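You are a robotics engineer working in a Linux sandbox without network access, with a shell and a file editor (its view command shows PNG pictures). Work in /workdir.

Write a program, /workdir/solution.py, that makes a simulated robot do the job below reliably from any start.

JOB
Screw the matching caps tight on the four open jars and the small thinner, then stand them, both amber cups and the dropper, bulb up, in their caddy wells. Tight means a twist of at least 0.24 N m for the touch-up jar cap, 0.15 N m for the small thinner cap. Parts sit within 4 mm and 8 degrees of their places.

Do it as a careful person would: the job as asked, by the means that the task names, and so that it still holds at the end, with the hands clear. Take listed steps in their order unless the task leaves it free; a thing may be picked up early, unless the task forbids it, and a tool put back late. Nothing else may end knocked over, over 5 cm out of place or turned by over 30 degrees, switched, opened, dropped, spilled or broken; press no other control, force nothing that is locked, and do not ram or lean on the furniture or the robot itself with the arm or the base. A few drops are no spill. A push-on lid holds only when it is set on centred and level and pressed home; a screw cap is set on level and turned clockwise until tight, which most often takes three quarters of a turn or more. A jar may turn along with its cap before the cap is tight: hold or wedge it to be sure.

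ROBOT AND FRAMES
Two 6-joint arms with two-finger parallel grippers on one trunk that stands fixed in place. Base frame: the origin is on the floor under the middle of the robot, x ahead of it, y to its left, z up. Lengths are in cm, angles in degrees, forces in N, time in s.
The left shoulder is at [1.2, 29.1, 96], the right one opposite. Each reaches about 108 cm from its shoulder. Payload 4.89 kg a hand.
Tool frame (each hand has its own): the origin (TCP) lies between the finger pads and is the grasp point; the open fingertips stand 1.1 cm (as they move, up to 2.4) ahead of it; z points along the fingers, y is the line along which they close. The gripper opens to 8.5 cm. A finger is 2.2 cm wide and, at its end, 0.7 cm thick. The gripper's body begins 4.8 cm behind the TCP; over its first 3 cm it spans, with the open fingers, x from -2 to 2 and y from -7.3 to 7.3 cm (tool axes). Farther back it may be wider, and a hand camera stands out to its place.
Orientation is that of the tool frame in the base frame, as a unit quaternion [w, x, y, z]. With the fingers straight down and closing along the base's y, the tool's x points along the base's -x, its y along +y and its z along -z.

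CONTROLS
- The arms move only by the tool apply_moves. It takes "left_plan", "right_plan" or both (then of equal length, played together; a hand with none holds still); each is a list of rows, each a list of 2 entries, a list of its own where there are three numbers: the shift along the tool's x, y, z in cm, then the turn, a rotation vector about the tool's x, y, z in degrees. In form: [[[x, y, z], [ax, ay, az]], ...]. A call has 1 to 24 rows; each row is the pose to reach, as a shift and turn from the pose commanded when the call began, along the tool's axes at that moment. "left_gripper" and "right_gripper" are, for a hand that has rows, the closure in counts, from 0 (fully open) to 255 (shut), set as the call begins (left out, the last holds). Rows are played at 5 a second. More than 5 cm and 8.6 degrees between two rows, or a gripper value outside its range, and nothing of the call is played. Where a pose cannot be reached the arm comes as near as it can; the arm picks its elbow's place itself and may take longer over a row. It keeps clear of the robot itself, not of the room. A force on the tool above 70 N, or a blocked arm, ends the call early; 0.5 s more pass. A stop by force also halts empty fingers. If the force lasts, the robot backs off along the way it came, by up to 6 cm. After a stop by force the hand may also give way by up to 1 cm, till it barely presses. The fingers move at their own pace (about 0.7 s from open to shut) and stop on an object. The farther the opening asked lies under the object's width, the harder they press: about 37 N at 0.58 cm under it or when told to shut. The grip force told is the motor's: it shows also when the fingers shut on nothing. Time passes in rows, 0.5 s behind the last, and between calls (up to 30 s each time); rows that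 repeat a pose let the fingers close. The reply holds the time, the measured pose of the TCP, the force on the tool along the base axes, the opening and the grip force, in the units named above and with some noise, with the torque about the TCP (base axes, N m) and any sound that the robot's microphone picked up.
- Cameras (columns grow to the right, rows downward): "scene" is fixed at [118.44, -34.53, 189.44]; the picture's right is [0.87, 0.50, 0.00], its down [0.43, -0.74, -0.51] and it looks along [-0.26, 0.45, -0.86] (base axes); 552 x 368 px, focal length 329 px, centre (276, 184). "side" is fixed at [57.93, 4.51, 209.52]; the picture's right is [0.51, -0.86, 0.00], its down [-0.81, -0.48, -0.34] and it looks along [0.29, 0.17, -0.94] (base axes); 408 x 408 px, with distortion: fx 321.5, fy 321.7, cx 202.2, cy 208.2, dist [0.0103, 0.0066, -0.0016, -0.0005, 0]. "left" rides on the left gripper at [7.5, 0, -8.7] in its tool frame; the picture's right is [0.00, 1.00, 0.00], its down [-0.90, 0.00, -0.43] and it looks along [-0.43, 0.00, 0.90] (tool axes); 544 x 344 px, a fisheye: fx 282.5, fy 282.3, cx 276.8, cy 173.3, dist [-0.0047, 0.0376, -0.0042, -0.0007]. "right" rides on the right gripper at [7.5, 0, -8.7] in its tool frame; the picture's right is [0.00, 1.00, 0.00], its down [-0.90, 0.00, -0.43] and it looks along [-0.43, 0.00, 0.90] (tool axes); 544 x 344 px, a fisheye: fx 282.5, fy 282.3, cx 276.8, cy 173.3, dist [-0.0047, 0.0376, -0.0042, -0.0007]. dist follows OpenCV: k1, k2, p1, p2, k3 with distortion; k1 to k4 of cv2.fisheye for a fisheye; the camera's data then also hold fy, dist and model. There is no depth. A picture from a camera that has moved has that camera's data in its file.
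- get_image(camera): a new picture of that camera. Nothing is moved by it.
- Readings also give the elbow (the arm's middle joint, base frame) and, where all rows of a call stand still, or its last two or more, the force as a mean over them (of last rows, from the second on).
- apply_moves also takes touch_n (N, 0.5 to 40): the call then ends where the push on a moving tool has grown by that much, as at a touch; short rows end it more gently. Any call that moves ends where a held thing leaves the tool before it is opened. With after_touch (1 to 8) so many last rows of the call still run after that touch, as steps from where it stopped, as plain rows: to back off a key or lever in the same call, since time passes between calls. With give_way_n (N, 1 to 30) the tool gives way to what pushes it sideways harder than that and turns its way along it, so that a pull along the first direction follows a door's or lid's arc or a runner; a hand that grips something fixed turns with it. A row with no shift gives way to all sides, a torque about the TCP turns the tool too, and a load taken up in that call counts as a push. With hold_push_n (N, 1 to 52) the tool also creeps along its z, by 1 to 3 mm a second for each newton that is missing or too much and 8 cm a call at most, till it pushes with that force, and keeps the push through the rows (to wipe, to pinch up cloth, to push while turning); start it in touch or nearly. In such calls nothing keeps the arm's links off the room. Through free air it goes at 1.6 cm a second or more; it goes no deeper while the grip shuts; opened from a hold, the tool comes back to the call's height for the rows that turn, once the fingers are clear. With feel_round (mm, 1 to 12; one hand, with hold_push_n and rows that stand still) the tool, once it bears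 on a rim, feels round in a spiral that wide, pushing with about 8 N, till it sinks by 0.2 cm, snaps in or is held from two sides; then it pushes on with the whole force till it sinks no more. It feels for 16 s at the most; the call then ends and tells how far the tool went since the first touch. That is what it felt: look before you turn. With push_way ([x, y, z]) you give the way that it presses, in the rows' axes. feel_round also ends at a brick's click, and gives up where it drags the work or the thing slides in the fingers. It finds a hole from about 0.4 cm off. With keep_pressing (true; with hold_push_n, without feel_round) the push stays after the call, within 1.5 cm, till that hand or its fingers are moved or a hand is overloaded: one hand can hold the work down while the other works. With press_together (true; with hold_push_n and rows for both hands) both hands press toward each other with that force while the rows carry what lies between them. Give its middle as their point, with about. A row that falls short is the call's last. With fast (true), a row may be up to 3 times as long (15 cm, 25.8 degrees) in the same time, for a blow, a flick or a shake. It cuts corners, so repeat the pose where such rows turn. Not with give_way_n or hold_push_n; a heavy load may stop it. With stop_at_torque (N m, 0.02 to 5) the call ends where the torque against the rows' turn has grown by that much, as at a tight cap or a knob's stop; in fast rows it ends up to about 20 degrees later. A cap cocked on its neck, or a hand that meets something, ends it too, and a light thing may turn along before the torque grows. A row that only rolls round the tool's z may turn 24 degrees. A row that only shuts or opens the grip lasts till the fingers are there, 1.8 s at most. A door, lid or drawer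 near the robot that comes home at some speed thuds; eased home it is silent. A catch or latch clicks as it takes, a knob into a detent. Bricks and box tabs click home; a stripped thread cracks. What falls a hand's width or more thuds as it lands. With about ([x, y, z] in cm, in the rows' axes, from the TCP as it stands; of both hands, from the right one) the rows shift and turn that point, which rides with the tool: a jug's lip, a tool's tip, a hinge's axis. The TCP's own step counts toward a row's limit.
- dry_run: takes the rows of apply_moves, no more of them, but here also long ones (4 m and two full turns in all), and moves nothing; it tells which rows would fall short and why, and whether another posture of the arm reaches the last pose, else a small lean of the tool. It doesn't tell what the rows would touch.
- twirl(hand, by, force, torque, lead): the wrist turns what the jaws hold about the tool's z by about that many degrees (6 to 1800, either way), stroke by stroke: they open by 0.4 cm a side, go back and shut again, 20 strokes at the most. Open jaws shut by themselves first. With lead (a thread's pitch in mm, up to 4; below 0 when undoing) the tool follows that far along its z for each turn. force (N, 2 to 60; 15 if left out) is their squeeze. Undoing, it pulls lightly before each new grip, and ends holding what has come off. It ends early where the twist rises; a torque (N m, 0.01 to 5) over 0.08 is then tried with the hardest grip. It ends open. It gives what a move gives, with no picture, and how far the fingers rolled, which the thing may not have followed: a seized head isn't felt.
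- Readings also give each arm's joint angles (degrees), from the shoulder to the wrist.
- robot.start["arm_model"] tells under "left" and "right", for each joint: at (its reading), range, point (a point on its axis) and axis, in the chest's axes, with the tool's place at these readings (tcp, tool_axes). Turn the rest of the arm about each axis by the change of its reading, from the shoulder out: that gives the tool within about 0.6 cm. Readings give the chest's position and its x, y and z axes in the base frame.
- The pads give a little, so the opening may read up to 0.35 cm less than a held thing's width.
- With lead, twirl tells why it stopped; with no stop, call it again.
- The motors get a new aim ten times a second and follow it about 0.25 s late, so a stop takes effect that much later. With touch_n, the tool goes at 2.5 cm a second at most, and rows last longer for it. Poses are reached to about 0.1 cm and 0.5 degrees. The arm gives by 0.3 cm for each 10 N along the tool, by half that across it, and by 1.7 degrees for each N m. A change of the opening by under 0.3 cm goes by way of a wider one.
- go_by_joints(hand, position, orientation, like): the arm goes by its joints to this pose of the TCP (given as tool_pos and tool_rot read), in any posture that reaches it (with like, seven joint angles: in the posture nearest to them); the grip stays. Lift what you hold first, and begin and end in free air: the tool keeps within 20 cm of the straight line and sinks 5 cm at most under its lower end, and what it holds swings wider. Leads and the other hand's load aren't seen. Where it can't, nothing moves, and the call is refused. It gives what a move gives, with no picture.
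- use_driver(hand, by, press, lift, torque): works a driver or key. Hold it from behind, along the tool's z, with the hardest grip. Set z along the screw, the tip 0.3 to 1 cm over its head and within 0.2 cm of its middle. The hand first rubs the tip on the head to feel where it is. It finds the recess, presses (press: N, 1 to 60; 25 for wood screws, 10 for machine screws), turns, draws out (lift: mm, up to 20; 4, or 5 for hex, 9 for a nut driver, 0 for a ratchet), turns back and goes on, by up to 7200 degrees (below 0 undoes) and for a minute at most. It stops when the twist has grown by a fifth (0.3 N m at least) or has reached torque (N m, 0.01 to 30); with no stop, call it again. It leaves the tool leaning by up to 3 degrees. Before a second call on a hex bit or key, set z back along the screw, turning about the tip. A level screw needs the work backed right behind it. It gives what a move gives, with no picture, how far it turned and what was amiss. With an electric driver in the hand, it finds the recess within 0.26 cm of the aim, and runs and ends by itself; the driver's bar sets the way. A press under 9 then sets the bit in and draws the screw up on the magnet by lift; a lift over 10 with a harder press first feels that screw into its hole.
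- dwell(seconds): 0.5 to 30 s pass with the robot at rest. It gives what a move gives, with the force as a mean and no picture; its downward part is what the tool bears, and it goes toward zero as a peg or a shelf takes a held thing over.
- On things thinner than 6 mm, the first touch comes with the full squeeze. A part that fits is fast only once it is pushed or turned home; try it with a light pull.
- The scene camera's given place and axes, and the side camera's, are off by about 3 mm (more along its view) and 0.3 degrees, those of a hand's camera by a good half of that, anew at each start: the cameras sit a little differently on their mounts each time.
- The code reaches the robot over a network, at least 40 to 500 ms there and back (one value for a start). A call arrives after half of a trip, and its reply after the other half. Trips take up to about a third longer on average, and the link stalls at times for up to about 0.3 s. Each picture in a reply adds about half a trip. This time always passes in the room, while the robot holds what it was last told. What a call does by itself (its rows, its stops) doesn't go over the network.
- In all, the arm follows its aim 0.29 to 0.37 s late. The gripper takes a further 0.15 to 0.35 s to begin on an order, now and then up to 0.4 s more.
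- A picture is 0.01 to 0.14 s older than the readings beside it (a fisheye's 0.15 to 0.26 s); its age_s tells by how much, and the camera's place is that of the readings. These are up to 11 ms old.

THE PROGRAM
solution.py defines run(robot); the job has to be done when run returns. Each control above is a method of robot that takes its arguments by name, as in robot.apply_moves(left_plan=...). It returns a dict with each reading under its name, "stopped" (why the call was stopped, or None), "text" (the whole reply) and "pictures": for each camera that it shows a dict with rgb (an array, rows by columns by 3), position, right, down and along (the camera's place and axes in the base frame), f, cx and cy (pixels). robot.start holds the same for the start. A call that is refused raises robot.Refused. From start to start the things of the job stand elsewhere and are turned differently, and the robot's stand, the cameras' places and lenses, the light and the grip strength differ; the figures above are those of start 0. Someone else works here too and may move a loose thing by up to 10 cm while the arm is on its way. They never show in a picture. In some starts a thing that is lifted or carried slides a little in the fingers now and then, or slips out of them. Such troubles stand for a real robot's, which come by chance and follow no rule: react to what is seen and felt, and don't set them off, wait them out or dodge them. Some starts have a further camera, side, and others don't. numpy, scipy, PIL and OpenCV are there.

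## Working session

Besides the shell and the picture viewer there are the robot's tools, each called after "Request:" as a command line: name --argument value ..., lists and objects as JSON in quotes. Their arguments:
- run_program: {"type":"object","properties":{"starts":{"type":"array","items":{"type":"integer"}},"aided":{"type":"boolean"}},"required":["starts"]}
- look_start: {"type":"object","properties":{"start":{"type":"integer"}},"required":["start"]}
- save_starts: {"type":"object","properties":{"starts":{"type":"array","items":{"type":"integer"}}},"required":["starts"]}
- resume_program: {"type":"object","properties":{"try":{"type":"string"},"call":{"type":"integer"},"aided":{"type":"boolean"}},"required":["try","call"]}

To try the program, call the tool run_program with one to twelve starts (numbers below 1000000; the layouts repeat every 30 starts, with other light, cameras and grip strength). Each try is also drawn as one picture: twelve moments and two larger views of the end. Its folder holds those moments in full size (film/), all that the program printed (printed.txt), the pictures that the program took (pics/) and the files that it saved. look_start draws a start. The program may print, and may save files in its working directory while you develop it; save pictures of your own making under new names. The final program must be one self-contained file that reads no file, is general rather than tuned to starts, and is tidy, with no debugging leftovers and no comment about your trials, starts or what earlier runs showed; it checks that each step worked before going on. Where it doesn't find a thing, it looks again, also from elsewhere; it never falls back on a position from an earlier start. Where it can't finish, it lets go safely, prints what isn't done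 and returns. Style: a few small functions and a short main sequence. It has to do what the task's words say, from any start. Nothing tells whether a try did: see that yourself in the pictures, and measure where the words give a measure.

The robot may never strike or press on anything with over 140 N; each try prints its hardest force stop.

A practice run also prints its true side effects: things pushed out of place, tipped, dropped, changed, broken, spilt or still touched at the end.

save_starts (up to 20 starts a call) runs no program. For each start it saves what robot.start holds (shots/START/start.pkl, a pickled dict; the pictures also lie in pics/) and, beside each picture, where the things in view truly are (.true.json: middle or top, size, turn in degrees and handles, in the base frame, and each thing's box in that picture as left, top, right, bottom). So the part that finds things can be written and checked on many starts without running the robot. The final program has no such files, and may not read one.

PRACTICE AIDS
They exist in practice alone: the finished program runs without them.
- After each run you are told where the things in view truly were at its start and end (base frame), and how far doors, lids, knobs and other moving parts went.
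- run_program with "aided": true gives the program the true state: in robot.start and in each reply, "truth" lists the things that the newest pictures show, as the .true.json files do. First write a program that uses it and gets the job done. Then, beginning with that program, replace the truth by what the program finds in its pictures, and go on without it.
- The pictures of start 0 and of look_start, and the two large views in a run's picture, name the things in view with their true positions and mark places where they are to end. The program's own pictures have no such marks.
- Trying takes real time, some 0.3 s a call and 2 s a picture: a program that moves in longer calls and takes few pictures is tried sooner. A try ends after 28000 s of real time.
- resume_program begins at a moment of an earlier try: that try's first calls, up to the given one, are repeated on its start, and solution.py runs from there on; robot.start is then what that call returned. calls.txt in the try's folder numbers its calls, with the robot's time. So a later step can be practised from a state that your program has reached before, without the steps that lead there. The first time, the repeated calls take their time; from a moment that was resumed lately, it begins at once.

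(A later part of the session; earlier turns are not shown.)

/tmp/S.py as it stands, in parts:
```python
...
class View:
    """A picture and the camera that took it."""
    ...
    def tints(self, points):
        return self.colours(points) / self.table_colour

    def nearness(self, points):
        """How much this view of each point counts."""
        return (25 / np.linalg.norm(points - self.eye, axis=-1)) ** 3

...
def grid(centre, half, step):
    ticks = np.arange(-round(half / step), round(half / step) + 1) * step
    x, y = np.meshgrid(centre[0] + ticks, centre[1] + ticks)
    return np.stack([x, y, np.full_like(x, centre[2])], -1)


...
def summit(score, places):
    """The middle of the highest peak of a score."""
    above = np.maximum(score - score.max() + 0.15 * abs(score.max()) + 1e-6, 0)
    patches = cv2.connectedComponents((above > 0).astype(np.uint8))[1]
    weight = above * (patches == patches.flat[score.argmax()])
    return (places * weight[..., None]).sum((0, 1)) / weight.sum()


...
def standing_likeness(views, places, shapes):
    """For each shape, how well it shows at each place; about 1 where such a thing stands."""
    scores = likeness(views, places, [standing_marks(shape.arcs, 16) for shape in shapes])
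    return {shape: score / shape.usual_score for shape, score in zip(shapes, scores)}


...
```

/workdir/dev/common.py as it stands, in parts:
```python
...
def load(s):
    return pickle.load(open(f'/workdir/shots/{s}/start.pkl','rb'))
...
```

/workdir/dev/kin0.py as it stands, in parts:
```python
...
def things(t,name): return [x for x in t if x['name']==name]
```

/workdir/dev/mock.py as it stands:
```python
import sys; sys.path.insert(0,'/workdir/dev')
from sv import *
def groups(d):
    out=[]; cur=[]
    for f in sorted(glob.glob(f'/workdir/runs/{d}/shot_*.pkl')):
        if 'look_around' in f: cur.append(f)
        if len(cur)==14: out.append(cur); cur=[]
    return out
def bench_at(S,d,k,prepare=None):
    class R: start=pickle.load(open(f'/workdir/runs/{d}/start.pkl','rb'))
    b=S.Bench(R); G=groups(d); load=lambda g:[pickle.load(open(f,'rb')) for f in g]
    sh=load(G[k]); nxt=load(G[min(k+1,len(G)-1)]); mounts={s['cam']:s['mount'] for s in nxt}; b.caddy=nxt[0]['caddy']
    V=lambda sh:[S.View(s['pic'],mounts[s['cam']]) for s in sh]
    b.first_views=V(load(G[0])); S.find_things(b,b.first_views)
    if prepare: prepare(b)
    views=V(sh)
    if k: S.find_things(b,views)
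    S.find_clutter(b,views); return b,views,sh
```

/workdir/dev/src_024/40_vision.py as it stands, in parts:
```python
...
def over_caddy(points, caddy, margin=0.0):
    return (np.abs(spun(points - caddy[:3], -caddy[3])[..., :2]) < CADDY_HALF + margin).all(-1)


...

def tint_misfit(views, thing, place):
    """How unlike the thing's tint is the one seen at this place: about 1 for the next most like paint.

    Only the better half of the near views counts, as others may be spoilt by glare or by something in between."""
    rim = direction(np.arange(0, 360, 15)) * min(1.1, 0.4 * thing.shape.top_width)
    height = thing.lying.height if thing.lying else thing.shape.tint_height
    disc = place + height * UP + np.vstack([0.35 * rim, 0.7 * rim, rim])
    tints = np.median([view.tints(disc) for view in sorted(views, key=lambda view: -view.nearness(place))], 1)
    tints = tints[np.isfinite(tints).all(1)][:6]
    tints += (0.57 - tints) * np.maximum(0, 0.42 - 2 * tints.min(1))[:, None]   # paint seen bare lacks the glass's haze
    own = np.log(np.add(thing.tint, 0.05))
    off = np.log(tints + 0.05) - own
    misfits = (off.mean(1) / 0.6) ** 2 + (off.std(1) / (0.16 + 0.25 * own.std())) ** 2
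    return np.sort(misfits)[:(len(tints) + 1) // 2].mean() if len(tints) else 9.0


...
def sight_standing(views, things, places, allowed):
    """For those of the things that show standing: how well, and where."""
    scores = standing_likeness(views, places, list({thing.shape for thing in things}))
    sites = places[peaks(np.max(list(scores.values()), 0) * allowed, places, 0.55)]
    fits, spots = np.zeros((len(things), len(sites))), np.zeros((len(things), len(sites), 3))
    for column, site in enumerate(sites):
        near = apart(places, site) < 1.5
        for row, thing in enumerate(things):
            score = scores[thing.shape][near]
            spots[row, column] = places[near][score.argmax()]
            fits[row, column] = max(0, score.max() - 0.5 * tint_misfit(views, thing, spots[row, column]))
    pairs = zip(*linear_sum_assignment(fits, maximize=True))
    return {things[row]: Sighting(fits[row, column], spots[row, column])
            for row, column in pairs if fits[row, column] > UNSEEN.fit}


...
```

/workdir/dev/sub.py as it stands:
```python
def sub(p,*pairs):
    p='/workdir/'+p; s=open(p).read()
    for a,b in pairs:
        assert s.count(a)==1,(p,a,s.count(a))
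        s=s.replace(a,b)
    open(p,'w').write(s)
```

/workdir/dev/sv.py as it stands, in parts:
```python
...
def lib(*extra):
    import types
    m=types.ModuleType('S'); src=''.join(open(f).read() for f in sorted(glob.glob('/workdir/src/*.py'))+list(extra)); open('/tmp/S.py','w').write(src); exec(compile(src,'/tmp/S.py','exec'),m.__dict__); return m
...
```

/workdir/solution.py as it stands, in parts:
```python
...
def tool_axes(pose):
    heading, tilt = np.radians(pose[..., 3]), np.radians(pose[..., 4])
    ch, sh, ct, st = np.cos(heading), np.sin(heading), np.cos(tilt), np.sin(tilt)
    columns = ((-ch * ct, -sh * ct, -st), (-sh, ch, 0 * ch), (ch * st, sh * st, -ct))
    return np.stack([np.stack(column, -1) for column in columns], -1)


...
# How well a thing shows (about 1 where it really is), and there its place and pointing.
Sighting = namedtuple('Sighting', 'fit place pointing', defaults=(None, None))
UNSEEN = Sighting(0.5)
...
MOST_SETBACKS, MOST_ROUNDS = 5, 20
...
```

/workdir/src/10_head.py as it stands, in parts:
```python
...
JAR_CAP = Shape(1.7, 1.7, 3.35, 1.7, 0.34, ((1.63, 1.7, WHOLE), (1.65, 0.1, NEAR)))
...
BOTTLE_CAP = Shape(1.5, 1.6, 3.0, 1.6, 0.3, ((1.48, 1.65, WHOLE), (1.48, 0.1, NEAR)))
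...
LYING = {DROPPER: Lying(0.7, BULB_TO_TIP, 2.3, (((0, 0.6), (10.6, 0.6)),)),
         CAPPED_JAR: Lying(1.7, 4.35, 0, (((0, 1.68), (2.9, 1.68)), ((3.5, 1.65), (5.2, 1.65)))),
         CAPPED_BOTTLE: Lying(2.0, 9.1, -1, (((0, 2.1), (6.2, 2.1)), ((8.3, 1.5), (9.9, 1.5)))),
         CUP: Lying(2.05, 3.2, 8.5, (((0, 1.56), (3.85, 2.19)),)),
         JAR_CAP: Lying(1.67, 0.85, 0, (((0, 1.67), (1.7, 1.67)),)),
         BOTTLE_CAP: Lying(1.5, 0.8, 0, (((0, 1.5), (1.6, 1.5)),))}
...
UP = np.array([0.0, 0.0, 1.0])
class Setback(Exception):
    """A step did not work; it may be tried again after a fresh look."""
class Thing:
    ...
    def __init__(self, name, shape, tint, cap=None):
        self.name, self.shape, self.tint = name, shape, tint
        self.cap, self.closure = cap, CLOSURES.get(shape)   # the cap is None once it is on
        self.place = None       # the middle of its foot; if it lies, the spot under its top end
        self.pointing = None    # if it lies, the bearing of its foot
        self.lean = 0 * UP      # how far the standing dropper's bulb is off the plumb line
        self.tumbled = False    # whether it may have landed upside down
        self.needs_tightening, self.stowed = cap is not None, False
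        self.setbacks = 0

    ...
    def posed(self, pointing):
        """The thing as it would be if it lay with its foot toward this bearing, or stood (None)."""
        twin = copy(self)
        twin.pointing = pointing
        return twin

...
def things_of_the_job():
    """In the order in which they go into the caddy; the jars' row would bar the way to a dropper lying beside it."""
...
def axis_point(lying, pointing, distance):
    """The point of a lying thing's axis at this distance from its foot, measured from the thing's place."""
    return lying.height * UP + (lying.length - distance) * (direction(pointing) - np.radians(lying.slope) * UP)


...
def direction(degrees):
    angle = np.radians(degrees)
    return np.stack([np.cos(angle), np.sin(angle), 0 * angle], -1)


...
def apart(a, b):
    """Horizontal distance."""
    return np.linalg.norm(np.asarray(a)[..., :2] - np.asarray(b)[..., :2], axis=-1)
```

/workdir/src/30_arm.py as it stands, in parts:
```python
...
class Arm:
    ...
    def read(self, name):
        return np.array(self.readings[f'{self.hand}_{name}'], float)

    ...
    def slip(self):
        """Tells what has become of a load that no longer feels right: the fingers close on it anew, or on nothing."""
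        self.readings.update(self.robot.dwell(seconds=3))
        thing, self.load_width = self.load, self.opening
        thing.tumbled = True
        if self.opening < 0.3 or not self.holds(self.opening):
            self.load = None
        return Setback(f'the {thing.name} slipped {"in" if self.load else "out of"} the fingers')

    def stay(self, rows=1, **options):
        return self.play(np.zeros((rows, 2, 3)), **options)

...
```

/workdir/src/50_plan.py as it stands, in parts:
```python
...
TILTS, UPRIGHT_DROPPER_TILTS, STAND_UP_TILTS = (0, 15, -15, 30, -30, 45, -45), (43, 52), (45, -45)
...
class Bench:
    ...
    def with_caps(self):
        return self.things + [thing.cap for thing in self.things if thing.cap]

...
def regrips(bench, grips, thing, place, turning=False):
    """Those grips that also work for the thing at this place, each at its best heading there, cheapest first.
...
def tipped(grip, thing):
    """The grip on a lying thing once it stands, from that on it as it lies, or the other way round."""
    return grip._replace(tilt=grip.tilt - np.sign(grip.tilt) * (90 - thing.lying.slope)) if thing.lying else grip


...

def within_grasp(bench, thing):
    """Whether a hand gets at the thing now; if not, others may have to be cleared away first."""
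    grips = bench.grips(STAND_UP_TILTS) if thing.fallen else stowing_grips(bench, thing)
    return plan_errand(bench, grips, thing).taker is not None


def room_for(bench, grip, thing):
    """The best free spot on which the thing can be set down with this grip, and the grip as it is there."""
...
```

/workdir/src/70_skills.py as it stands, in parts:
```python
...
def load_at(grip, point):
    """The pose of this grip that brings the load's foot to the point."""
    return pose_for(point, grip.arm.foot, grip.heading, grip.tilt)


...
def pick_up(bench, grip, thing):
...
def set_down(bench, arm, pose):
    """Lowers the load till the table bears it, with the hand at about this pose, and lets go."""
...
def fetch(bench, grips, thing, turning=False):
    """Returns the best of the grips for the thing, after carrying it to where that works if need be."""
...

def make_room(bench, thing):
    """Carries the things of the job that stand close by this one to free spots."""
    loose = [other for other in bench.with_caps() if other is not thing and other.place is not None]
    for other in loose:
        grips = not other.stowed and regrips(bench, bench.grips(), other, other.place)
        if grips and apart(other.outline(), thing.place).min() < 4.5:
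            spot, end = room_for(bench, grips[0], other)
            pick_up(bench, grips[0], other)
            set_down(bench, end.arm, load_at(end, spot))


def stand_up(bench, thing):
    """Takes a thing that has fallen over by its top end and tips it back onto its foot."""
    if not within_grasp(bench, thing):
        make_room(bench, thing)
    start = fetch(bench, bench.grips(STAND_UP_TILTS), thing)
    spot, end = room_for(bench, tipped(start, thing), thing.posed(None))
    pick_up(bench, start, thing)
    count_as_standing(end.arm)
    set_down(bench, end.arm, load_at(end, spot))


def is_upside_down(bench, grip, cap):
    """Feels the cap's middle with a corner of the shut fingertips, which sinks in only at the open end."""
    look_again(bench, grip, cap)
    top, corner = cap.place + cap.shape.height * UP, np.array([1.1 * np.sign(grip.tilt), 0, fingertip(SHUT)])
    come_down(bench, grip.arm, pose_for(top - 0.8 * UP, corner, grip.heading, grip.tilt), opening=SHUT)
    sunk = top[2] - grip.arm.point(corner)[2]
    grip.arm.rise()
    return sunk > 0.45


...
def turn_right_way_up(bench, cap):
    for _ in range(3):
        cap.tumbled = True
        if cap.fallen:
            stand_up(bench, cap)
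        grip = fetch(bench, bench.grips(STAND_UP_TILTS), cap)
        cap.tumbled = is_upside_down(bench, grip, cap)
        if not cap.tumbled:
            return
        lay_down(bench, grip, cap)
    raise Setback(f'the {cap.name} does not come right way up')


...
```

```bash
cd /workdir && cp dev/solution_024.py solution.py; ls -l --time-style=+%T runs/028_start5/{start.pkl,log.txt} runs/028_start6/{start.pkl,log.txt} | awk '{print $6,$7}'; grep -n -B9 -A6 "refused" runs/028_start5/log.txt | cut -c1-260; echo; grep "^<< \(confirm\|is_upside\|sight_fallen\|sight_standing\)\|^Setback\|^>> \(lay_down\|stand_up\)" runs/028_start6/log.txt | sed 's/np.float64//g; s/array//g; s/Sighting//' | cut -c1-250 | sed -n 8,75p
```

```text
11:43:24 runs/028_start5/log.txt
11:36:29 runs/028_start5/start.pkl
12:45:41 runs/028_start6/log.txt
11:36:31 runs/028_start6/start.pkl
45-t70.3 l touch_n=4 n7 p[  69.3   -28.95   76.92 -159.72  -44.94] F[-0.8, -0.5, -0.4] M[0.0, -0.01, -0.03] w4.73 g0.1    [(jar cap [70.2 -28.7 74.8] -178.0 0)]
46-t71.8 l  open=0.0 n1 p[  69.32  -28.94   76.87 -159.69  -45.04] F[-0.6, 0.1, 0.3] M[-0.01, 0.03, -0.02] w3.35 g31.8    [(jar cap [70.2 -28.6 74.9] -178.0 0)]
47-t73.2 l  n3 p[  69.44  -28.91   83.01 -159.69  -45.04] F[-0.2, -0.6, 0.2] M[0.01, -0.01, 0.0] w3.35 g31.2 rel[-0.8  0.   2.1]   [(jar cap [70.3 -28.6 81.0] -178.0 0)]
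48->> set_down ('blue cap', array([ 68.67, -29.24,  76.66,  21.2 ,  45.  ]))
49-t77.3 l fast=True n17 p[ 68.74 -29.18  90.17  21.28  45.02] F[-1.6, 0.2, 0.3] M[-0.04, 0.0, -0.02] w3.35 g32.1 rel[-0.7  0.   2.1]   [(jar cap [70.6 -28.4 89.2] -69.0 90)]
50-t78.5 l touch_n=4 n5 p[ 68.68 -29.24  88.94  21.29  44.92] F[-0.3, 0.0, -0.2] M[0.01, 0.01, -0.02] w3.35 g32.5 rel[-0.7  0.   2.1]  ['left hand out of reach, approached as far as the arm can: row 1 (row 1: the arm would meet the other arm; short by 0.6 cm a
51-t79.4 l touch_n=4 n12 p[ 68.68 -29.24  88.95  21.29  44.92] F[0.1, 0.1, 0.8] M[0.02, 0.02, -0.01] w3.35 g31.5 rel[-0.7  0.   2.1]  ['left hand out of reach, approached as far as the arm can: row 1 (row 1: the arm would meet the other arm; short by 1.0 cm an
52-t81.0 l touch_n=4 n24 p[ 68.69 -29.21  88.13  21.37  45.09] F[-0.3, -0.6, -0.4] M[-0.02, 0.02, 0.01] w3.35 g31.9 rel[-0.7  0.   2. ]  ['left hand out of reach, approached as far as the arm can: row 4 (row 4: the arm would meet the other arm; short by 0.4 cm
53-t81.0 l touch_n=4 n21 p[ 68.69 -29.21  88.13  21.37  45.09] F[-0.3, -0.6, -0.4] M[-0.02, 0.02, 0.01] w3.35 g31.9 rel[-0.7  0.   2. ]  ['left hand out of reach, approached as far as the arm can: row 4 (row 4: the arm would meet the other arm; short by 0.4 cm
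54:Setback (exp) a move was refused: row 1 steps farther than a row can; nothing moved
55-t82.5 l  n3 p[ 68.76 -29.12  94.19  21.23  45.  ] F[0.5, -0.7, 0.3] M[0.02, 0.01, -0.02] w3.35 g31.5 rel[-0.8  0.   2. ]   [(jar cap [70.6 -28.4 93.3] -69.0 90)]
56->> set_down ('blue cap', array([  69.32,  -28.94,   76.87, -159.69,  -45.04]))
57-t84.8 l fast=True n14 p[ 52.6  -31.89  91.6  -84.33  -6.97] F[-0.6, 0.0, -0.5] M[0.02, 0.03, -0.03] w3.35 g31.5 rel[-0.8 -0.1  2. ]  ['left hand out of reach, approached as far as the arm can: row 8 (row 8: joint 3 at its end (1 is at the shoulder); short b
58-Setback: the left hand did not arrive: it fell short.
59-t86.2 l  n3 p[ 51.37 -29.77  97.56 -84.33  -6.97] F[-0.2, -0.9, -0.6] M[-0.01, 0.0, 0.01] w3.35 g32.0 rel[-0.8 -0.   2.1]   [(jar cap [51.4 -30.3 95.4] -107.0 38)]
60->> set_down ('blue cap', array([  69.32,  -28.94,   76.87, -159.69,  -45.04]))

<< confirm ('silver cap', ([77.23, -2.27, 74.02]), ([77.42, -2.39, 74.02]), None, [(0.95), (1.08)], (0.09)) cpu0.1
>> stand_up ('silver cap', ([76.24, -2.12, 74.02]), 521.675793661844)
<< sight_fallen ('silver cap', (fit=(1.2701481507178112), place=([76.19, -2.27, 74.02]), pointing=(343.99999999998045)), None) cpu1.0
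<< sight_fallen ('silver cap', (fit=(1.110332797938086), place=([76.27, -2.38, 74.02]), pointing=(87.999999999995)), None) cpu1.0
Setback (exp) silver cap inverted [76.2 -2.1 74. ] 342
<< confirm ('black cap', ([96.43,  6.53, 74.02]), ([96.51,  6.6 , 74.02]), None, [(1.59), (1.59)], (0.01)) cpu0.1
Setback (exp) black cap rim [73.4  2.4 74. ] 300
<< confirm ('thinner cap', ([93.23, 14.93, 74.02]), ([93.22, 14.97, 74.02]), None, [(1.64), (1.64)], (0.01)) cpu0.1
>> stand_up ('thinner cap', ([76.28, 35.4 , 74.02]), 182.86701001258504)
Setback (exp) no hand gets at the thinner cap
Setback: (exp) set.
<< sight_standing {'first cup': 1.07, 'second cup': 0.92, 'blue jar': 1.11, 'red jar': 1.1, 'silver jar': 0.92, 'black jar': 1.14, 'thinner': 1.05, 'blue cap': 0.82, 'red cap': 0.62, 'silver cap': 0.56, 'black cap': 0.68} cpu19.8
<< sight_fallen ('red cap', (fit=(0.9630298644822465), place=([73.33, -9.58, 73.98]), pointing=(151.99999999999136)), None) cpu57.3
<< sight_fallen ('silver cap', (fit=(0.5247617952914704), place=([77.43, -5.48, 73.98]), pointing=(23.999999999998636)), None) cpu53.4
<< sight_fallen ('black cap', (fit=(1.161815505586594), place=([73.33,  2.02, 73.98]), pointing=(115.9999999999934)), None) cpu53.5
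<< sight_fallen ('thinner cap', (fit=(0.7763519312822278), place=([76.53, 34.22, 73.98]), pointing=(3.9999999999997726)), None) cpu48.2
<< confirm ('blue cap', ([79.43, -9.68, 73.98]), ([79.55, -9.69, 73.98]), None, [(1.1), (1.1)], (1.23)) cpu0.0
<< is_upside_down ('blue cap', np.True_, 'right tilt -45 head 164 cost 2.1') cpu0.1
>> lay_down blue cap
<< confirm ('blue cap', ([79.55, -9.69, 73.98]), None, None, [(1.07), (1.07)], (1.29)) cpu0.0
Setback: the blue cap is not where it was.
<< sight_standing {'first cup': 1.05, 'second cup': 0.97, 'blue jar': 1.13, 'red jar': 1.06, 'silver jar': 1.02, 'black jar': 1.12, 'thinner': 0.94, 'blue cap': 0.79, 'red cap': 0.64, 'silver cap': 0.5, 'black cap': 0.63} cpu18.2
<< sight_fallen ('red cap', (fit=(0.8375863681398129), place=([73.34, -9.55, 74.  ]), pointing=(151.99999999999136)), None) cpu50.9
<< sight_fallen ('silver cap', (fit=(0.9370580758565874), place=([73.44,  2.05, 74.  ]), pointing=(115.9999999999934)), None) cpu49.7
<< sight_fallen ('black cap', (fit=0.5, place=None, pointing=None), None) cpu51.0
<< sight_fallen ('thinner cap', (fit=(0.7112527115756251), place=([76.54, 34.25, 74.  ]), pointing=(7.999999999999545)), None) cpu51.2
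<< confirm ('blue cap', ([79.44, -9.65, 74.  ]), ([79.54, -9.66, 74.  ]), None, [(1.13), (1.13)], (1.28)) cpu0.1
<< is_upside_down ('blue cap', np.True_, 'right tilt -45 head 164 cost 2.1') cpu0.1
>> lay_down blue cap
<< confirm ('blue cap', ([79.54, -9.66, 74.  ]), None, None, [(1.09), (1.09)], (1.29)) cpu0.1
Setback: the blue cap is not where it was.
<< sight_standing {'first cup': 0.91, 'second cup': 0.99, 'blue jar': 1.15, 'red jar': 1.02, 'silver jar': 0.92, 'black jar': 1.1, 'thinner': 0.91, 'blue cap': 0.77, 'red cap': 0.68, 'black cap': 0.58} cpu17.2
<< sight_fallen ('red cap', (fit=(1.0070484940523574), place=([73.33, -9.47, 74.  ]), pointing=(151.99999999999136)), None) cpu48.4
<< sight_fallen ('silver cap', (fit=(0.8445435602670042), place=([73.33,  2.03, 74.  ]), pointing=(115.9999999999934)), None) cpu51.1
<< sight_fallen ('black cap', (fit=(0.7818834498534843), place=([75.73, -1.77, 74.  ]), pointing=(203.9999999999884)), None) cpu53.4
<< sight_fallen ('thinner cap', (fit=(0.7334920584370535), place=([76.53, 34.33, 74.  ]), pointing=(191.9999999999891)), None) cpu51.8
<< confirm ('blue cap', ([79.43, -9.67, 74.  ]), None, None, [(1.08), (1.08)], (1.43)) cpu0.1
Setback: the blue cap is not where it was.
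<< sight_standing {'first cup': 0.95, 'second cup': 0.98, 'blue jar': 1.07, 'red jar': 1.08, 'silver jar': 0.9, 'black jar': 1.13, 'thinner': 1.07, 'blue cap': 0.85, 'red cap': 0.59, 'black cap': 0.61} cpu17.4
<< sight_fallen ('red cap', (fit=(1.024783953627825), place=([73.34, -9.46, 73.98]), pointing=(151.99999999999136)), None) cpu49.8
<< sight_fallen ('silver cap', (fit=(0.7627588948281938), place=([73.44,  2.14, 73.98]), pointing=(115.9999999999934)), None) cpu48.2
<< sight_fallen ('black cap', (fit=0.5, place=None, pointing=None), None) cpu46.3
<< sight_fallen ('thinner cap', (fit=(0.717028990577988), place=([76.54, 34.24, 73.98]), pointing=(191.9999999999891)), None) cpu48.2
<< confirm ('blue cap', ([79.44, -9.66, 73.98]), None, None, [(1.06), (1.06)], (1.37)) cpu0.1
Setback: the blue cap is not where it was.
<< sight_standing {'first cup': 1.0, 'second cup': 0.97, 'blue jar': 1.11, 'red jar': 1.04, 'silver jar': 1.05, 'black jar': 1.07, 'thinner': 0.87, 'blue cap': 0.75, 'red cap': 0.62, 'black cap': 0.84} cpu16.5
<< sight_fallen ('blue cap', (fit=(0.6386457576359668), place=([73.35,  2.07, 74.02]), pointing=(115.9999999999934)), None) cpu46.7
<< sight_fallen ('red cap', (fit=(0.902833235093703), place=([73.35, -9.43, 74.02]), pointing=(151.99999999999136)), None) cpu52.6
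<< sight_fallen ('silver cap', (fit=(1.0852762687309556), place=([73.35,  2.07, 74.02]), pointing=(115.9999999999934)), None) cpu52.5
<< sight_fallen ('thinner cap', (fit=(0.7083114033648462), place=([76.55, 34.27, 74.02]), pointing=(11.999999999999318)), None) cpu56.4
<< confirm ('blue cap', ([79.45, -9.63, 74.02]), None, None, [(1.1), (1.1)], (1.4)) cpu0.1
Setback: the blue cap is not where it was.
<< sight_standing {'first cup': 1.04, 'second cup': 0.89, 'blue jar': 1.11, 'red jar': 1.06, 'silver jar': 0.89, 'black jar': 1.19, 'thinner': 1.04, 'blue cap': 0.82, 'red cap': 0.67, 'black cap': 0.94} cpu18.3
<< sight_fallen ('red cap', (fit=(0.9649437508413676), place=([73.33, -9.48, 73.98]), pointing=(331.9999999999811)), None) cpu51.2
<< sight_fallen ('silver cap', (fit=(0.8077125328136124), place=([73.43,  2.12, 73.98]), pointing=(115.9999999999934)), None) cpu52.0
<< sight_fallen ('thinner cap', (fit=(0.7931615676213691), place=([76.53, 34.32, 73.98]), pointing=(7.999999999999545)), None) cpu52.7
<< confirm ('blue cap', ([79.43, -9.68, 73.98]), None, None, [(1.11), (1.11)], (1.34)) cpu0.1
Setback: the blue cap is not where it was.
<< sight_standing {'first cup': 0.94, 'second cup': 1.0, 'blue jar': 1.06, 'red jar': 0.99, 'silver jar': 1.02, 'black jar': 1.13, 'thinner': 1.09, 'blue cap': 0.84, 'red cap': 0.57, 'silver cap': 0.53, 'black cap': 0.66} cpu18.5
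<< sight_fallen ('red cap', (fit=(0.9391508831839235), place=([73.33, -9.55, 74.  ]), pointing=(151.99999999999136)), None) cpu50.0
<< sight_fallen ('silver cap', (fit=(0.9654024552141851), place=([73.43,  2.15, 74.  ]), pointing=(115.9999999999934)), None) cpu50.0
<< sight_fallen ('black cap', (fit=0.5, place=None, pointing=None), None) cpu42.9
<< sight_fallen ('thinner cap', (fit=(0.7669990674716428), place=([76.53, 34.25, 74.  ]), pointing=(7.999999999999545)), None) cpu49.8
<< confirm ('blue cap', ([79.43, -9.65, 74.  ]), None, None, [(1.11), (1.11)], (1.42)) cpu0.1
Setback: the blue cap is not where it was.
<< sight_standing {'first cup': 1.02, 'second cup': 0.97, 'blue jar': 1.09, 'red jar': 1.02, 'silver jar': 0.99, 'black jar': 1.15, 'thinner': 0.95, 'blue cap': 0.76, 'red cap': 0.64, 'black cap': 0.84} cpu19.2
<< sight_fallen ('red cap', (fit=(1.0799603994519889), place=([73.32, -9.46, 74.02]), pointing=(331.9999999999811)), None) cpu52.4
<< sight_fallen ('silver cap', (fit=(1.012187341735894), place=([73.32,  2.04, 74.02]), pointing=(115.9999999999934)), None) cpu51.1
```

```bash
cd /workdir && grep "^<< \(confirm\|is_upside\|sight_fallen\)\|^Setback\|^>> \(lay_down\|stand_up\|make_room\|set_down\)\|look_again" runs/028_start6/log.txt | sed 's/np.float64//g; s/array//g; s/Sighting//' | cut -c1-170 | awk '/blue cap is not where/{n++} n>=7' | head -70; grep -c "short by" runs/028_start6/log.txt; cat > dev/cap2.py <<'E'
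import sys; sys.path.insert(0,'dev')
from mock import *
S=lib(); G=groups('028_start6')
for k in (1,2):
    sh=[pickle.load(open(f,'rb')) for f in G[k]]; V=[S.View(s['pic'],s['mount']) for s in sh]
    for name,p,h in (('blue',(79.5,-9.65,74),1.7),('silver',(76.27,-2.38,74),1.7)):
        T=min((t for s in sh for t in s['truth'] if 'cap' in t['name']),key=lambda t:S.apart(t['centre'],p)); p=np.r_[T['centre'][:2],74]
        rim=S.direction(np.arange(0,360,15))*1.1; disc=p+h*S.UP+np.vstack([.35*rim,.7*rim,rim])
        t=np.median([v.tints(disc) for v in sorted(V,key=lambda v:-v.nearness(p))],1); t=t[np.isfinite(t).all(1)][:6]
        P=S.grid(p,1,.2); sc=S.standing_likeness(V,P,[S.JAR_CAP])[S.JAR_CAP]
        print(name,T['centre'],T['tilt'],t.round(2).tolist(),sc.max(),S.summit(sc,P)-p)
cv2.imwrite('/tmp/a.png',cv2.resize(np.hstack([sh[i]['pic']['rgb'][:200,100:450,::-1] for i in (7,10)]),None,fx=2,fy=2,interpolation=cv2.INTER_CUBIC))
E
python3 dev/cap2.py
```

```text
Setback: the blue cap is not where it was.
<< sight_fallen ('red cap', (fit=(1.0799603994519889), place=([73.32, -9.46, 74.02]), pointing=(331.9999999999811)), None) cpu52.4
<< sight_fallen ('silver cap', (fit=(1.012187341735894), place=([73.32,  2.04, 74.02]), pointing=(115.9999999999934)), None) cpu51.1
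<< sight_fallen ('thinner cap', (fit=(0.747878057927182), place=([76.52, 34.34, 74.02]), pointing=(191.9999999999891)), None) cpu47.7
SHOT 144 look_again
<< confirm ('blue cap', ([79.42, -9.66, 74.02]), ([79.53, -9.66, 74.02]), None, [(1.06), (1.06)], (1.27)) cpu0.1
<< is_upside_down ('blue cap', np.True_, 'right tilt -45 head 164 cost 2.1') cpu0.1
>> lay_down blue cap
SHOT 145 look_again
<< confirm ('blue cap', ([79.53, -9.66, 74.02]), ([79.61, -9.66, 74.02]), None, [(1.11), (1.11)], (1.19)) cpu0.0
>> set_down ('blue cap', ([ 80.82, -10.2 ,  76.53,  90.  ,  45.  ]))
>> stand_up ('blue cap', ([80.89, -8.17, 74.02]), -90)
SHOT 146 look_again
<< sight_fallen ('blue cap', (fit=(1.4609612781433465), place=([80.59, -8.32, 74.02]), pointing=(83.99999999999523)), ('jar cap', ([-0.01, -0.02]))) cpu1.4
>> set_down ('blue cap', ([ 94.32,  14.78,  76.96, -90.  ,  15.  ]))
SHOT 147 look_again
<< sight_fallen ('blue cap', (fit=(1.5305086282573643), place=([94.34, 14.55, 74.02]), pointing=(95.99999999999454)), ('jar cap', ([0.04, 0.05]))) cpu1.4
>> set_down ('blue cap', ([ 93.52,  17.  ,  76.79, -53.07,  45.  ]))
SHOT 148 look_again
<< confirm ('blue cap', ([94.35, 15.89, 74.02]), ([94.27, 16.04, 74.02]), ('jar cap', ([0.07, 0.04])), [(1.58), (1.58)], (0.02)) cpu0.0
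<< is_upside_down ('blue cap', np.False_, 'left tilt -45 head -173 cost 2.0') cpu0.1
>> stand_up ('red cap', ([73.32, -9.46, 74.02]), (331.9999999999811))
SHOT 149 look_again
<< sight_fallen ('red cap', (fit=(1.20595838884859), place=([73.47, -9.36, 74.02]), pointing=(151.99999999999136)), ('jar cap', ([ 0.07, -0.06]))) cpu1.2
>> set_down ('red cap', ([ 72.43, -10.47,  76.8 ,  45.4 ,  45.  ]))
SHOT 150 look_again
<< confirm ('red cap', ([73.36, -9.56, 74.02]), ([73.42, -9.57, 74.02]), ('jar cap', ([0.02, 0.03])), [(1.56), (1.56)], (0.07)) cpu0.1
<< is_upside_down ('red cap', np.False_, 'left tilt -45 head 47 cost 1.5') cpu0.1
>> stand_up ('silver cap', ([73.32,  2.04, 74.02]), (115.9999999999934))
SHOT 151 look_again
<< sight_fallen ('silver cap', (fit=(0.8689766586805019), place=([73.32,  2.19, 74.02]), pointing=(111.99999999999363)), ('jar cap', ([ 0.02, -0.01]))) cpu1.3
>> set_down ('silver cap', ([ 79.93,  -7.17,  76.84, -44.99,  45.  ]))
SHOT 152 look_again
<< confirm ('silver cap', ([80.81, -8.07, 74.02]), None, None, [(1.39), (1.39)], (1.88)) cpu0.1
Setback: the silver cap is not where it was.
<< sight_fallen ('silver cap', (fit=(0.5489266492106283), place=([97.1 , 26.01, 74.01]), pointing=(75.99999999999568)), ('art brush', ([-1.9 ,  4.01]))) cpu44.8
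<< sight_fallen ('thinner cap', (fit=(0.7469354119421476), place=([76.5 , 34.31, 74.01]), pointing=(191.9999999999891)), ('thi cap', ([ 0.1 , -1.09]))) cpu51.8
SHOT 167 look_again
<< confirm ('silver cap', ([76.4 , -2.09, 74.01]), ([76.32, -1.99, 74.01]), ('jar cap', ([0.12, 0.11])), [(0.89), (0.89)], (0.72)) cpu0.0
<< is_upside_down ('silver cap', np.True_, 'left tilt -45 head -143 cost 1.5') cpu0.1
>> lay_down silver cap
SHOT 168 look_again
<< confirm ('silver cap', ([76.32, -1.99, 74.01]), ([76.27, -1.94, 74.01]), ('jar cap', ([0.07, 0.16])), [(0.93), (0.93)], (0.77)) cpu0.0
>> set_down ('silver cap', ([73.3 , -1.18, 76.5 , 90.  , 45.  ]))
>> stand_up ('silver cap', ([73.45,  0.88, 74.01]), -90)
SHOT 169 look_again
<< sight_fallen ('silver cap', (fit=(1.4305829319624273), place=([73.45,  0.73, 74.01]), pointing=(95.99999999999454)), ('jar cap', ([0.05, 0.03]))) cpu1.2
>> set_down ('silver cap', ([ 72.08,   1.4 ,  76.79, -21.62,  45.  ]))
SHOT 170 look_again
<< confirm ('silver cap', ([73.31,  0.92, 74.01]), ([73.28,  0.9 , 74.01]), ('jar cap', ([-0.12, -0.1 ])), [(0.95), (0.95)], (0.01)) cpu0.1
<< is_upside_down ('silver cap', np.False_, 'left tilt -45 head -97 cost 1.5') cpu0.1
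>> stand_up ('thinner cap', ([76.5 , 34.31, 74.01]), (191.9999999999891))
>> make_room thinner cap
Setback: no hand gets at the thinner cap.
<< sight_fallen ('thinner cap', (fit=(0.7151500407702909), place=([76.54, 34.45, 73.93]), pointing=(11.999999999999318)), ('thi cap', ([ 0.14, -0.95]))) cpu44.6
>> stand_up ('thinner cap', ([76.54, 34.45, 73.93]), (11.999999999999318))
SHOT 185 look_again
<< sight_fallen ('thinner cap', (fit=(0.7354345974936494), place=([76.64, 35.25, 73.93]), pointing=(179.99999999998977)), ('thi cap', ([ 0.24, -0.15]))) cpu1.1
>> set_down ('thinner cap', ([72.98, 35.37, 76.8 , 12.  , 15.  ]))
SHOT 186 look_again
<< sight_fallen ('thinner cap', (fit=(0.9462983192559511), place=([73.12, 34.64, 73.93]), pointing=(191.9999999999891)), ('thi cap', ([ 0.12, -0.66]))) cpu1.1
>> set_down ('thinner cap', ([72.15, 35.21, 76.73, 11.49, 45.  ]))
SHOT 187 look_again
<< confirm ('thinner cap', ([73.28, 35.49, 73.93]), ([73.2 , 35.49, 73.93]), ('thi cap', ([-0.  ,  0.09])), [(1.38), (1.38)], (0.05)) cpu0.1
<< is_upside_down ('thinner cap', np.False_, 'left tilt -45 head 171 cost 1.9') cpu0.1
Setback: (exp) end.
0
Traceback (most recent call last):
  File "/workdir/dev/cap2.py", line 7, in <module>
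    T=min((t for s in sh for t in s['truth'] if 'cap' in t['name']),key=lambda t:S.apart(t['centre'],p)); p=np.r_[T['centre'][:2],74]
ValueError: min() iterable argument is empty
```

View /tmp/a.png

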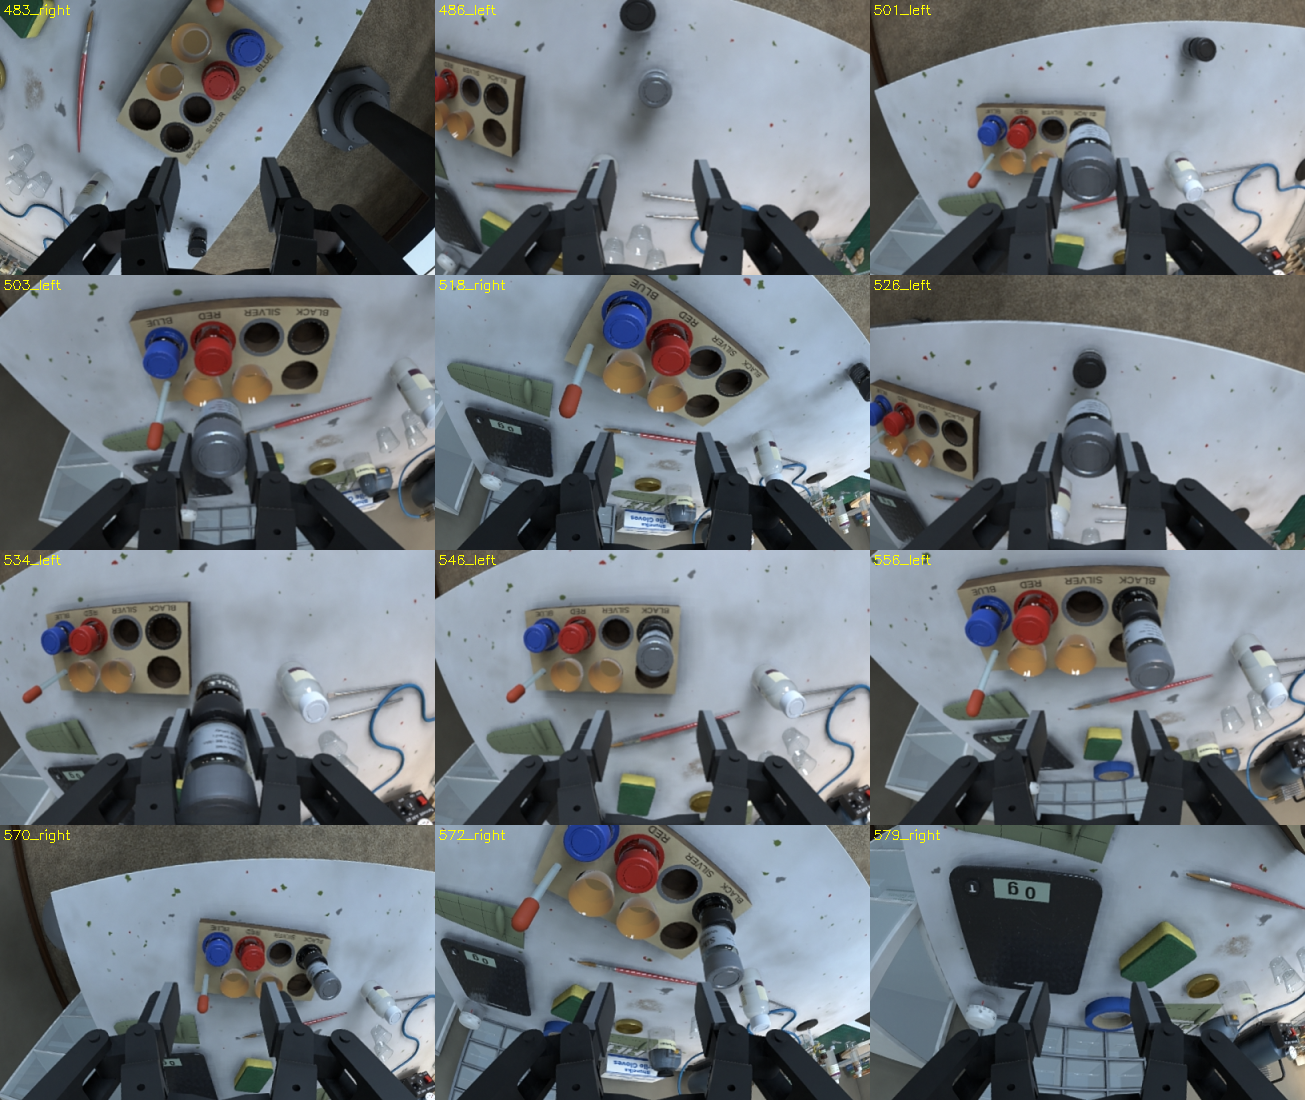

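```bash
cd /workdir && python3 - <<'E'
import re
s=open('dev/cap2.py').read()
s=s.replace("""T=min((t for s in sh for t in s['truth'] if 'cap' in t['name']),key=lambda t:S.apart(t['centre'],p)); p=np.r_[T['centre'][:2],74]""","p=np.array(p)").replace("T['centre'],T['tilt'],","").replace("(76.27,-2.38,74)","(76.2,-2.1,74)")
open('dev/cap2.py','w').write(s)
E
python3 dev/cap2.py; grep -B3 "^<< is_upside" runs/028_start6/log.txt | grep "touch_n\|is_upside" | cut -c1-130 | tail -16
```

```text
blue [[0.09000000357627869, 0.11999999731779099, 0.25999999046325684], [0.07999999821186066, 0.12999999523162842, 0.3199999928474426], [0.03999999910593033, 0.07999999821186066, 0.2199999988079071], [0.05999999865889549, 0.11999999731779099, 0.28999999165534973], [0.07000000029802322, 0.11999999731779099, 0.2800000011920929], [0.03999999910593033, 0.09000000357627869, 0.23999999463558197]] 1.3487788 [ 0.   -0.05  0.  ]
silver [[0.1599999964237213, 0.18000000715255737, 0.20000000298023224], [0.1899999976158142, 0.20999999344348907, 0.23000000417232513], [0.27000001072883606, 0.2800000011920929, 0.28999999165534973], [0.20999999344348907, 0.2199999988079071, 0.23000000417232513], [0.25999999046325684, 0.2800000011920929, 0.30000001192092896], [0.1599999964237213, 0.17000000178813934, 0.1899999976158142]] 1.0049448 [ 0.16 -0.07  0.  ]
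blue [[0.07000000029802322, 0.12999999523162842, 0.3199999928474426], [0.03999999910593033, 0.09000000357627869, 0.23999999463558197], [0.05999999865889549, 0.10000000149011612, 0.23000000417232513], [0.07000000029802322, 0.10999999940395355, 0.27000001072883606], [0.07000000029802322, 0.12999999523162842, 0.27000001072883606], [0.05000000074505806, 0.10000000149011612, 0.23999999463558197]] 1.3587973 [-0.01 -0.   -0.  ]
silver [[0.15000000596046448, 0.17000000178813934, 0.1899999976158142], [0.3100000023841858, 0.3199999928474426, 0.33000001311302185], [0.23000000417232513, 0.25, 0.27000001072883606], [0.1599999964237213, 0.18000000715255737, 0.1899999976158142], [0.18000000715255737, 0.1899999976158142, 0.20000000298023224]] 0.93092006 [ 0.23 -0.06  0.  ]
<< is_upside_down ('blue cap', np.True_, 'right tilt -45 head 164 cost 2.1') cpu0.1
t1003.0 l touch_n=4 n5 p[  93.43   15.93   79.19 -173.06  -44.75] F[0.2, -0.8, -0.1] M[0.05, -0.01, -0.01] w0.0 g30.9    [(jar cap
t1004.7 l touch_n=4 n6 p[  93.3    15.77   78.15 -173.06  -44.75] F[0.4, -0.7, 0.1] M[0.03, 0.03, 0.02] w0.0 g28.1  stopped in row
<< is_upside_down ('blue cap', np.False_, 'left tilt -45 head -173 cost 2.0') cpu0.1
t1056.4 l touch_n=4 n5 p[ 74.05  -8.97  79.22  46.82 -45.21] F[0.3, 0.3, 0.4] M[-0.01, 0.0, 0.02] w0.0 g30.3    [(jar cap [73.4 -9
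t1058.4 l touch_n=4 n7 p[ 73.98  -8.8   78.18  46.89 -45.06] F[-0.2, -0.5, 1.4] M[0.01, -0.02, -0.02] w0.0 g28.2  stopped in row 7
<< is_upside_down ('red cap', np.False_, 'left tilt -45 head 47 cost 1.5') cpu0.1
t1176.1 l touch_n=4 n5 p[  75.47   -2.56   79.26 -142.97  -44.96] F[0.0, 0.0, -0.6] M[0.0, 0.01, -0.02] w0.0 g30.1    [(jar cap [7
t1178.2 l touch_n=4 n7 p[  75.76   -2.57   77.48 -142.6   -44.97] F[0.5, 0.0, -0.4] M[0.02, -0.01, 0.0] w0.0 g30.7    [(jar cap [7
<< is_upside_down ('silver cap', np.True_, 'left tilt -45 head -143 cost 1.5') cpu0.1
t1255.2 l touch_n=4 n5 p[ 73.16  -0.06  79.2  -96.59 -45.05] F[-0.2, 0.3, -0.1] M[-0.01, -0.04, -0.04] w0.0 g27.8    [(jar cap [73
t1257.0 l touch_n=4 n6 p[ 73.12  -0.06  78.15 -96.6  -45.15] F[0.2, -1.2, 1.5] M[-0.01, 0.01, -0.02] w0.0 g27.8  stopped in row 6 
<< is_upside_down ('silver cap', np.False_, 'left tilt -45 head -97 cost 1.5') cpu0.1
t1409.1 l touch_n=4 n5 p[ 72.26  35.68  78.93 170.86 -45.22] F[0.9, 0.1, -0.6] M[0.03, 0.02, 0.01] w0.03 g29.2    [(thi cap [73.2 
t1410.9 l touch_n=4 n6 p[ 72.3   35.7   78.11 170.84 -45.05] F[-0.8, -0.3, 2.4] M[-0.01, 0.0, -0.03] w0.03 g28.0  stopped in row 6
<< is_upside_down ('thinner cap', np.False_, 'left tilt -45 head 171 cost 1.9') cpu0.1
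```

View /tmp/a.png

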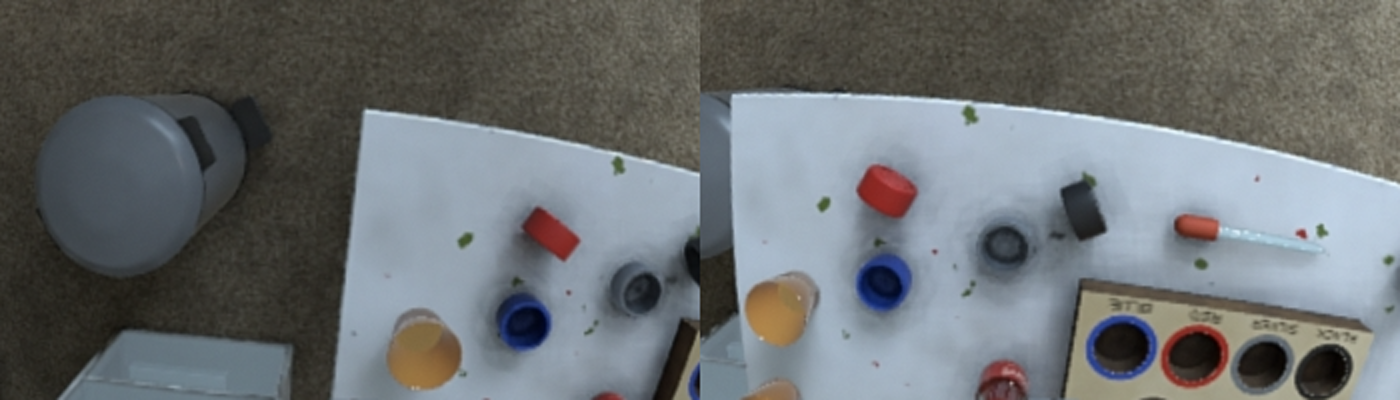

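```bash
cd /workdir && python3 - <<'E'
import sys; sys.path.insert(0,'dev')
from sub import sub
sub('src/10_head.py',
("""        self.tumbled = False    # whether it may have landed upside down
""","""        self.tumbled = False    # whether it is a cap that may have landed upside down
"""))
sub('src/30_arm.py',("""        thing.tumbled = True
""","""        thing.tumbled = thing.shape in (JAR_CAP, BOTTLE_CAP)
"""))
sub('src/40_vision.py',
('''def tint_misfit(views, thing, place):
    """How unlike the thing's tint is the one seen at this place: about 1 for the next most like paint.

    Only the better half of the near views counts, as others may be spoilt by glare or by something in between."""
''','''def unlikeness(tints, own):
    """How unlike a thing's own tint these are: about 1 for the next most like paint.

    Only the better half counts, as others may be spoilt by glare or by something in between."""
    tints = tints + (0.57 - tints) * np.maximum(0, 0.42 - 2 * tints.min(1))[:, None]    # bare paint lacks glass's haze
    own = np.log(np.add(own, 0.05))
    off = np.log(tints + 0.05) - own
    misfits = (off.mean(1) / 0.6) ** 2 + (off.std(1) / (0.16 + 0.25 * own.std())) ** 2
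    return np.sort(misfits)[:(len(tints) + 1) // 2].mean() if len(tints) else 9.0


def tint_misfit(views, thing, place):
    """How unlike the thing's tint is what the nearest views show at this place."""
'''),
("""    tints = tints[np.isfinite(tints).all(1)][:6]
    tints += (0.57 - tints) * np.maximum(0, 0.42 - 2 * tints.min(1))[:, None]   # paint seen bare lacks the glass's haze
    own = np.log(np.add(thing.tint, 0.05))
    off = np.log(tints + 0.05) - own
    misfits = (off.mean(1) / 0.6) ** 2 + (off.std(1) / (0.16 + 0.25 * own.std())) ** 2
    return np.sort(misfits)[:(len(tints) + 1) // 2].mean() if len(tints) else 9.0
""","""    shades = (1, 0.4) if thing.tumbled and not thing.lying else (1,)    # a cap is darker inside
    return min(unlikeness(tints[np.isfinite(tints).all(1)][:6] / shade, thing.tint) for shade in shades)
"""),
('''    """For those of the things that show standing: how well, and where."""
''','''    """For those of the things that show standing: how well, and where. In doubt, a thing is where it was."""
'''),
("""    pairs = zip(*linear_sum_assignment(fits, maximize=True))
""","""    unmoved = np.array([apart(sites, np.inf * UP[::-1] if thing.place is None else thing.place) < 1 for thing in things])
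    pairs = zip(*linear_sum_assignment(fits + 0.15 * unmoved, maximize=True))
"""))
sub('src/40_vision.py',
("""    unmoved = np.array([apart(sites, np.inf * UP[::-1] if thing.place is None else thing.place) < 1 for thing in things])
""","""    unmoved = np.array([[thing.place is not None and apart(site, thing.place) < 1 for site in sites]
                        for thing in things])
"""))
sub('src/50_plan.py',
("""def within_grasp(bench, thing):""","""def righting_grips(bench, thing):
    \"\"\"The grips with which the thing can be tipped. That takes room, so those of the nearer arm come first.\"\"\"
    grips = [grip._replace(cost=apart(thing.place, grip.arm.rest) / 15) for grip in bench.grips(STAND_UP_TILTS)]
    return sorted(grips, key=lambda grip: grip.cost)


def within_grasp(bench, thing):"""),
("    grips = bench.grips(STAND_UP_TILTS) if thing.fallen","    grips = righting_grips(bench, thing) if thing.fallen"))
s=open('src/70_skills.py').read()
a=s.index('def make_room'); b=s.index('def stand_up')
s=s[:a]+'''def make_room(bench, thing):
    """Carries the nearest things away from this one, if no hand gets at it."""
    others = [other for other in bench.with_caps() if other is not thing and other.place is not None]
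    loose = sorted((other for other in others if not other.stowed), key=lambda other: apart(other.place, thing.place))
    for other in loose[:2]:
        if within_grasp(bench, thing):
            return
        bench.clutter = np.vstack([bench.clutter, *grid(thing.place, 4, 1)])
        grip = fetch(bench, bench.grips(), other)
        spot, end = room_for(bench, grip, other)
        pick_up(bench, grip, other)
        set_down(bench, end.arm, load_at(end, spot))


'''+s[b:]
open('src/70_skills.py','w').write(s)
sub('src/70_skills.py',
("""    if not within_grasp(bench, thing):
        make_room(bench, thing)
    start = fetch(bench, bench.grips(STAND_UP_TILTS), thing)""","""    make_room(bench, thing)
    start = fetch(bench, righting_grips(bench, thing), thing)"""),
("fetch(bench, bench.grips(STAND_UP_TILTS), cap)","fetch(bench, righting_grips(bench, cap), cap)"),
("return sunk > 0.45","return sunk > 0.4"))
E
cat > dev/exp_caps2.py <<'E'


# ---- development: a false slip, a cap upside down, a cap on its rim with a jar beside it
_T=[0]; MOST_ROUNDS=4
class _End(BaseException): pass
def _lay(bench,t,p):
    g=fetch(bench,righting_grips(bench,t),t)
    spot,end=room_for(bench,g._replace(tilt=-g.tilt),t.posed(p)); pick_up(bench,g,t)
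    end.arm.foot-=axis_point(LYING[t.shape],p,0)@tool_axes(load_at(end,spot))*[1,0,1]
    set_down(bench,end.arm,load_at(end,spot)); t.pointing=p
def work(bench):
    caps=[t.cap for t in bench.things if t.cap]; k=bench.caddy[0]>81
    if _T[0]:
        for c in caps:
            if c.place is None: print('Setback (exp) unseen',c.name)
            elif c.tumbled or c.fallen: turn_right_way_up(bench,c); print('Setback (exp) righted',c.name)
        raise _End
    _T[0]=1
    t=caps[2 if k else 4]; _lay(bench,t,90); t.pointing=-90+0; t.pointing=-90; stand_up(bench,t); t.tumbled=True; t.place=None
    print('Setback (exp) inverted',t.name)
    if k:
        j=bench.things[5]; g=fetch(bench,bench.grips([0]),j); pick_up(bench,g,j); arm=g.arm; real=arm.holds
        def once(w): arm.holds=real; return False
        arm.holds=once; arm.stay()
    else:
        t=caps[0]; _lay(bench,t,90); c=caps[1]; cup=bench.things[0]
        cup=min(bench.things[:2],key=lambda u:apart(u.place,t.place)); g=[g for g in regrips(bench,bench.grips([0]),cup,cup.place) if g.arm.hand=='right'][0]
        pick_up(bench,g,cup); set_down(bench,g.arm,load_at(g._replace(heading=0),t.place+[4.0,0,0])); t.tumbled=True; t.place=t.pointing=None
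        raise Setback('(exp) set')
_run2=run
def run(robot):
    try: _run2(robot)
    except _End: pass
E
awk 'length>120{print FILENAME":"FNR": "length}' src/*.py
python3 - <<'E'
import sys,time; sys.path.insert(0,'dev')
from mock import *
S=lib(); G=groups('028_start6'); sh=[pickle.load(open(f,'rb')) for f in G[3]]; V=[S.View(s['pic'],s['mount']) for s in sh]
T=S.things_of_the_job(); caps=[t.cap for t in T if t.cap]; P=S.grid([78,-4,74],12,.2)
for c in caps[0],caps[2]: c.tumbled=True
caps[1].place=np.array([70.,0,74])
print({t.name:(round(float(s.fit),2),s.place) for t,s in S.sight_standing(V,[caps[0],caps[2],T[4]],P,~S.over_caddy(P,sh[0]['caddy'],1)).items()})
print(S.sight_standing(V,caps,P,P[...,0]<0))
E
cat src/*.py dev/hook.py dev/exp_caps2.py > solution.py; python3 -m py_compile solution.py; rm -rf __pycache__
```

```text
{'blue cap': (1.23, array([79.4, -9.6, 74. ])), 'silver cap': (0.84, array([76.4, -2.2, 74. ])), 'red jar': (0.99, array([85.8, -1.2, 74. ]))}
{}
```

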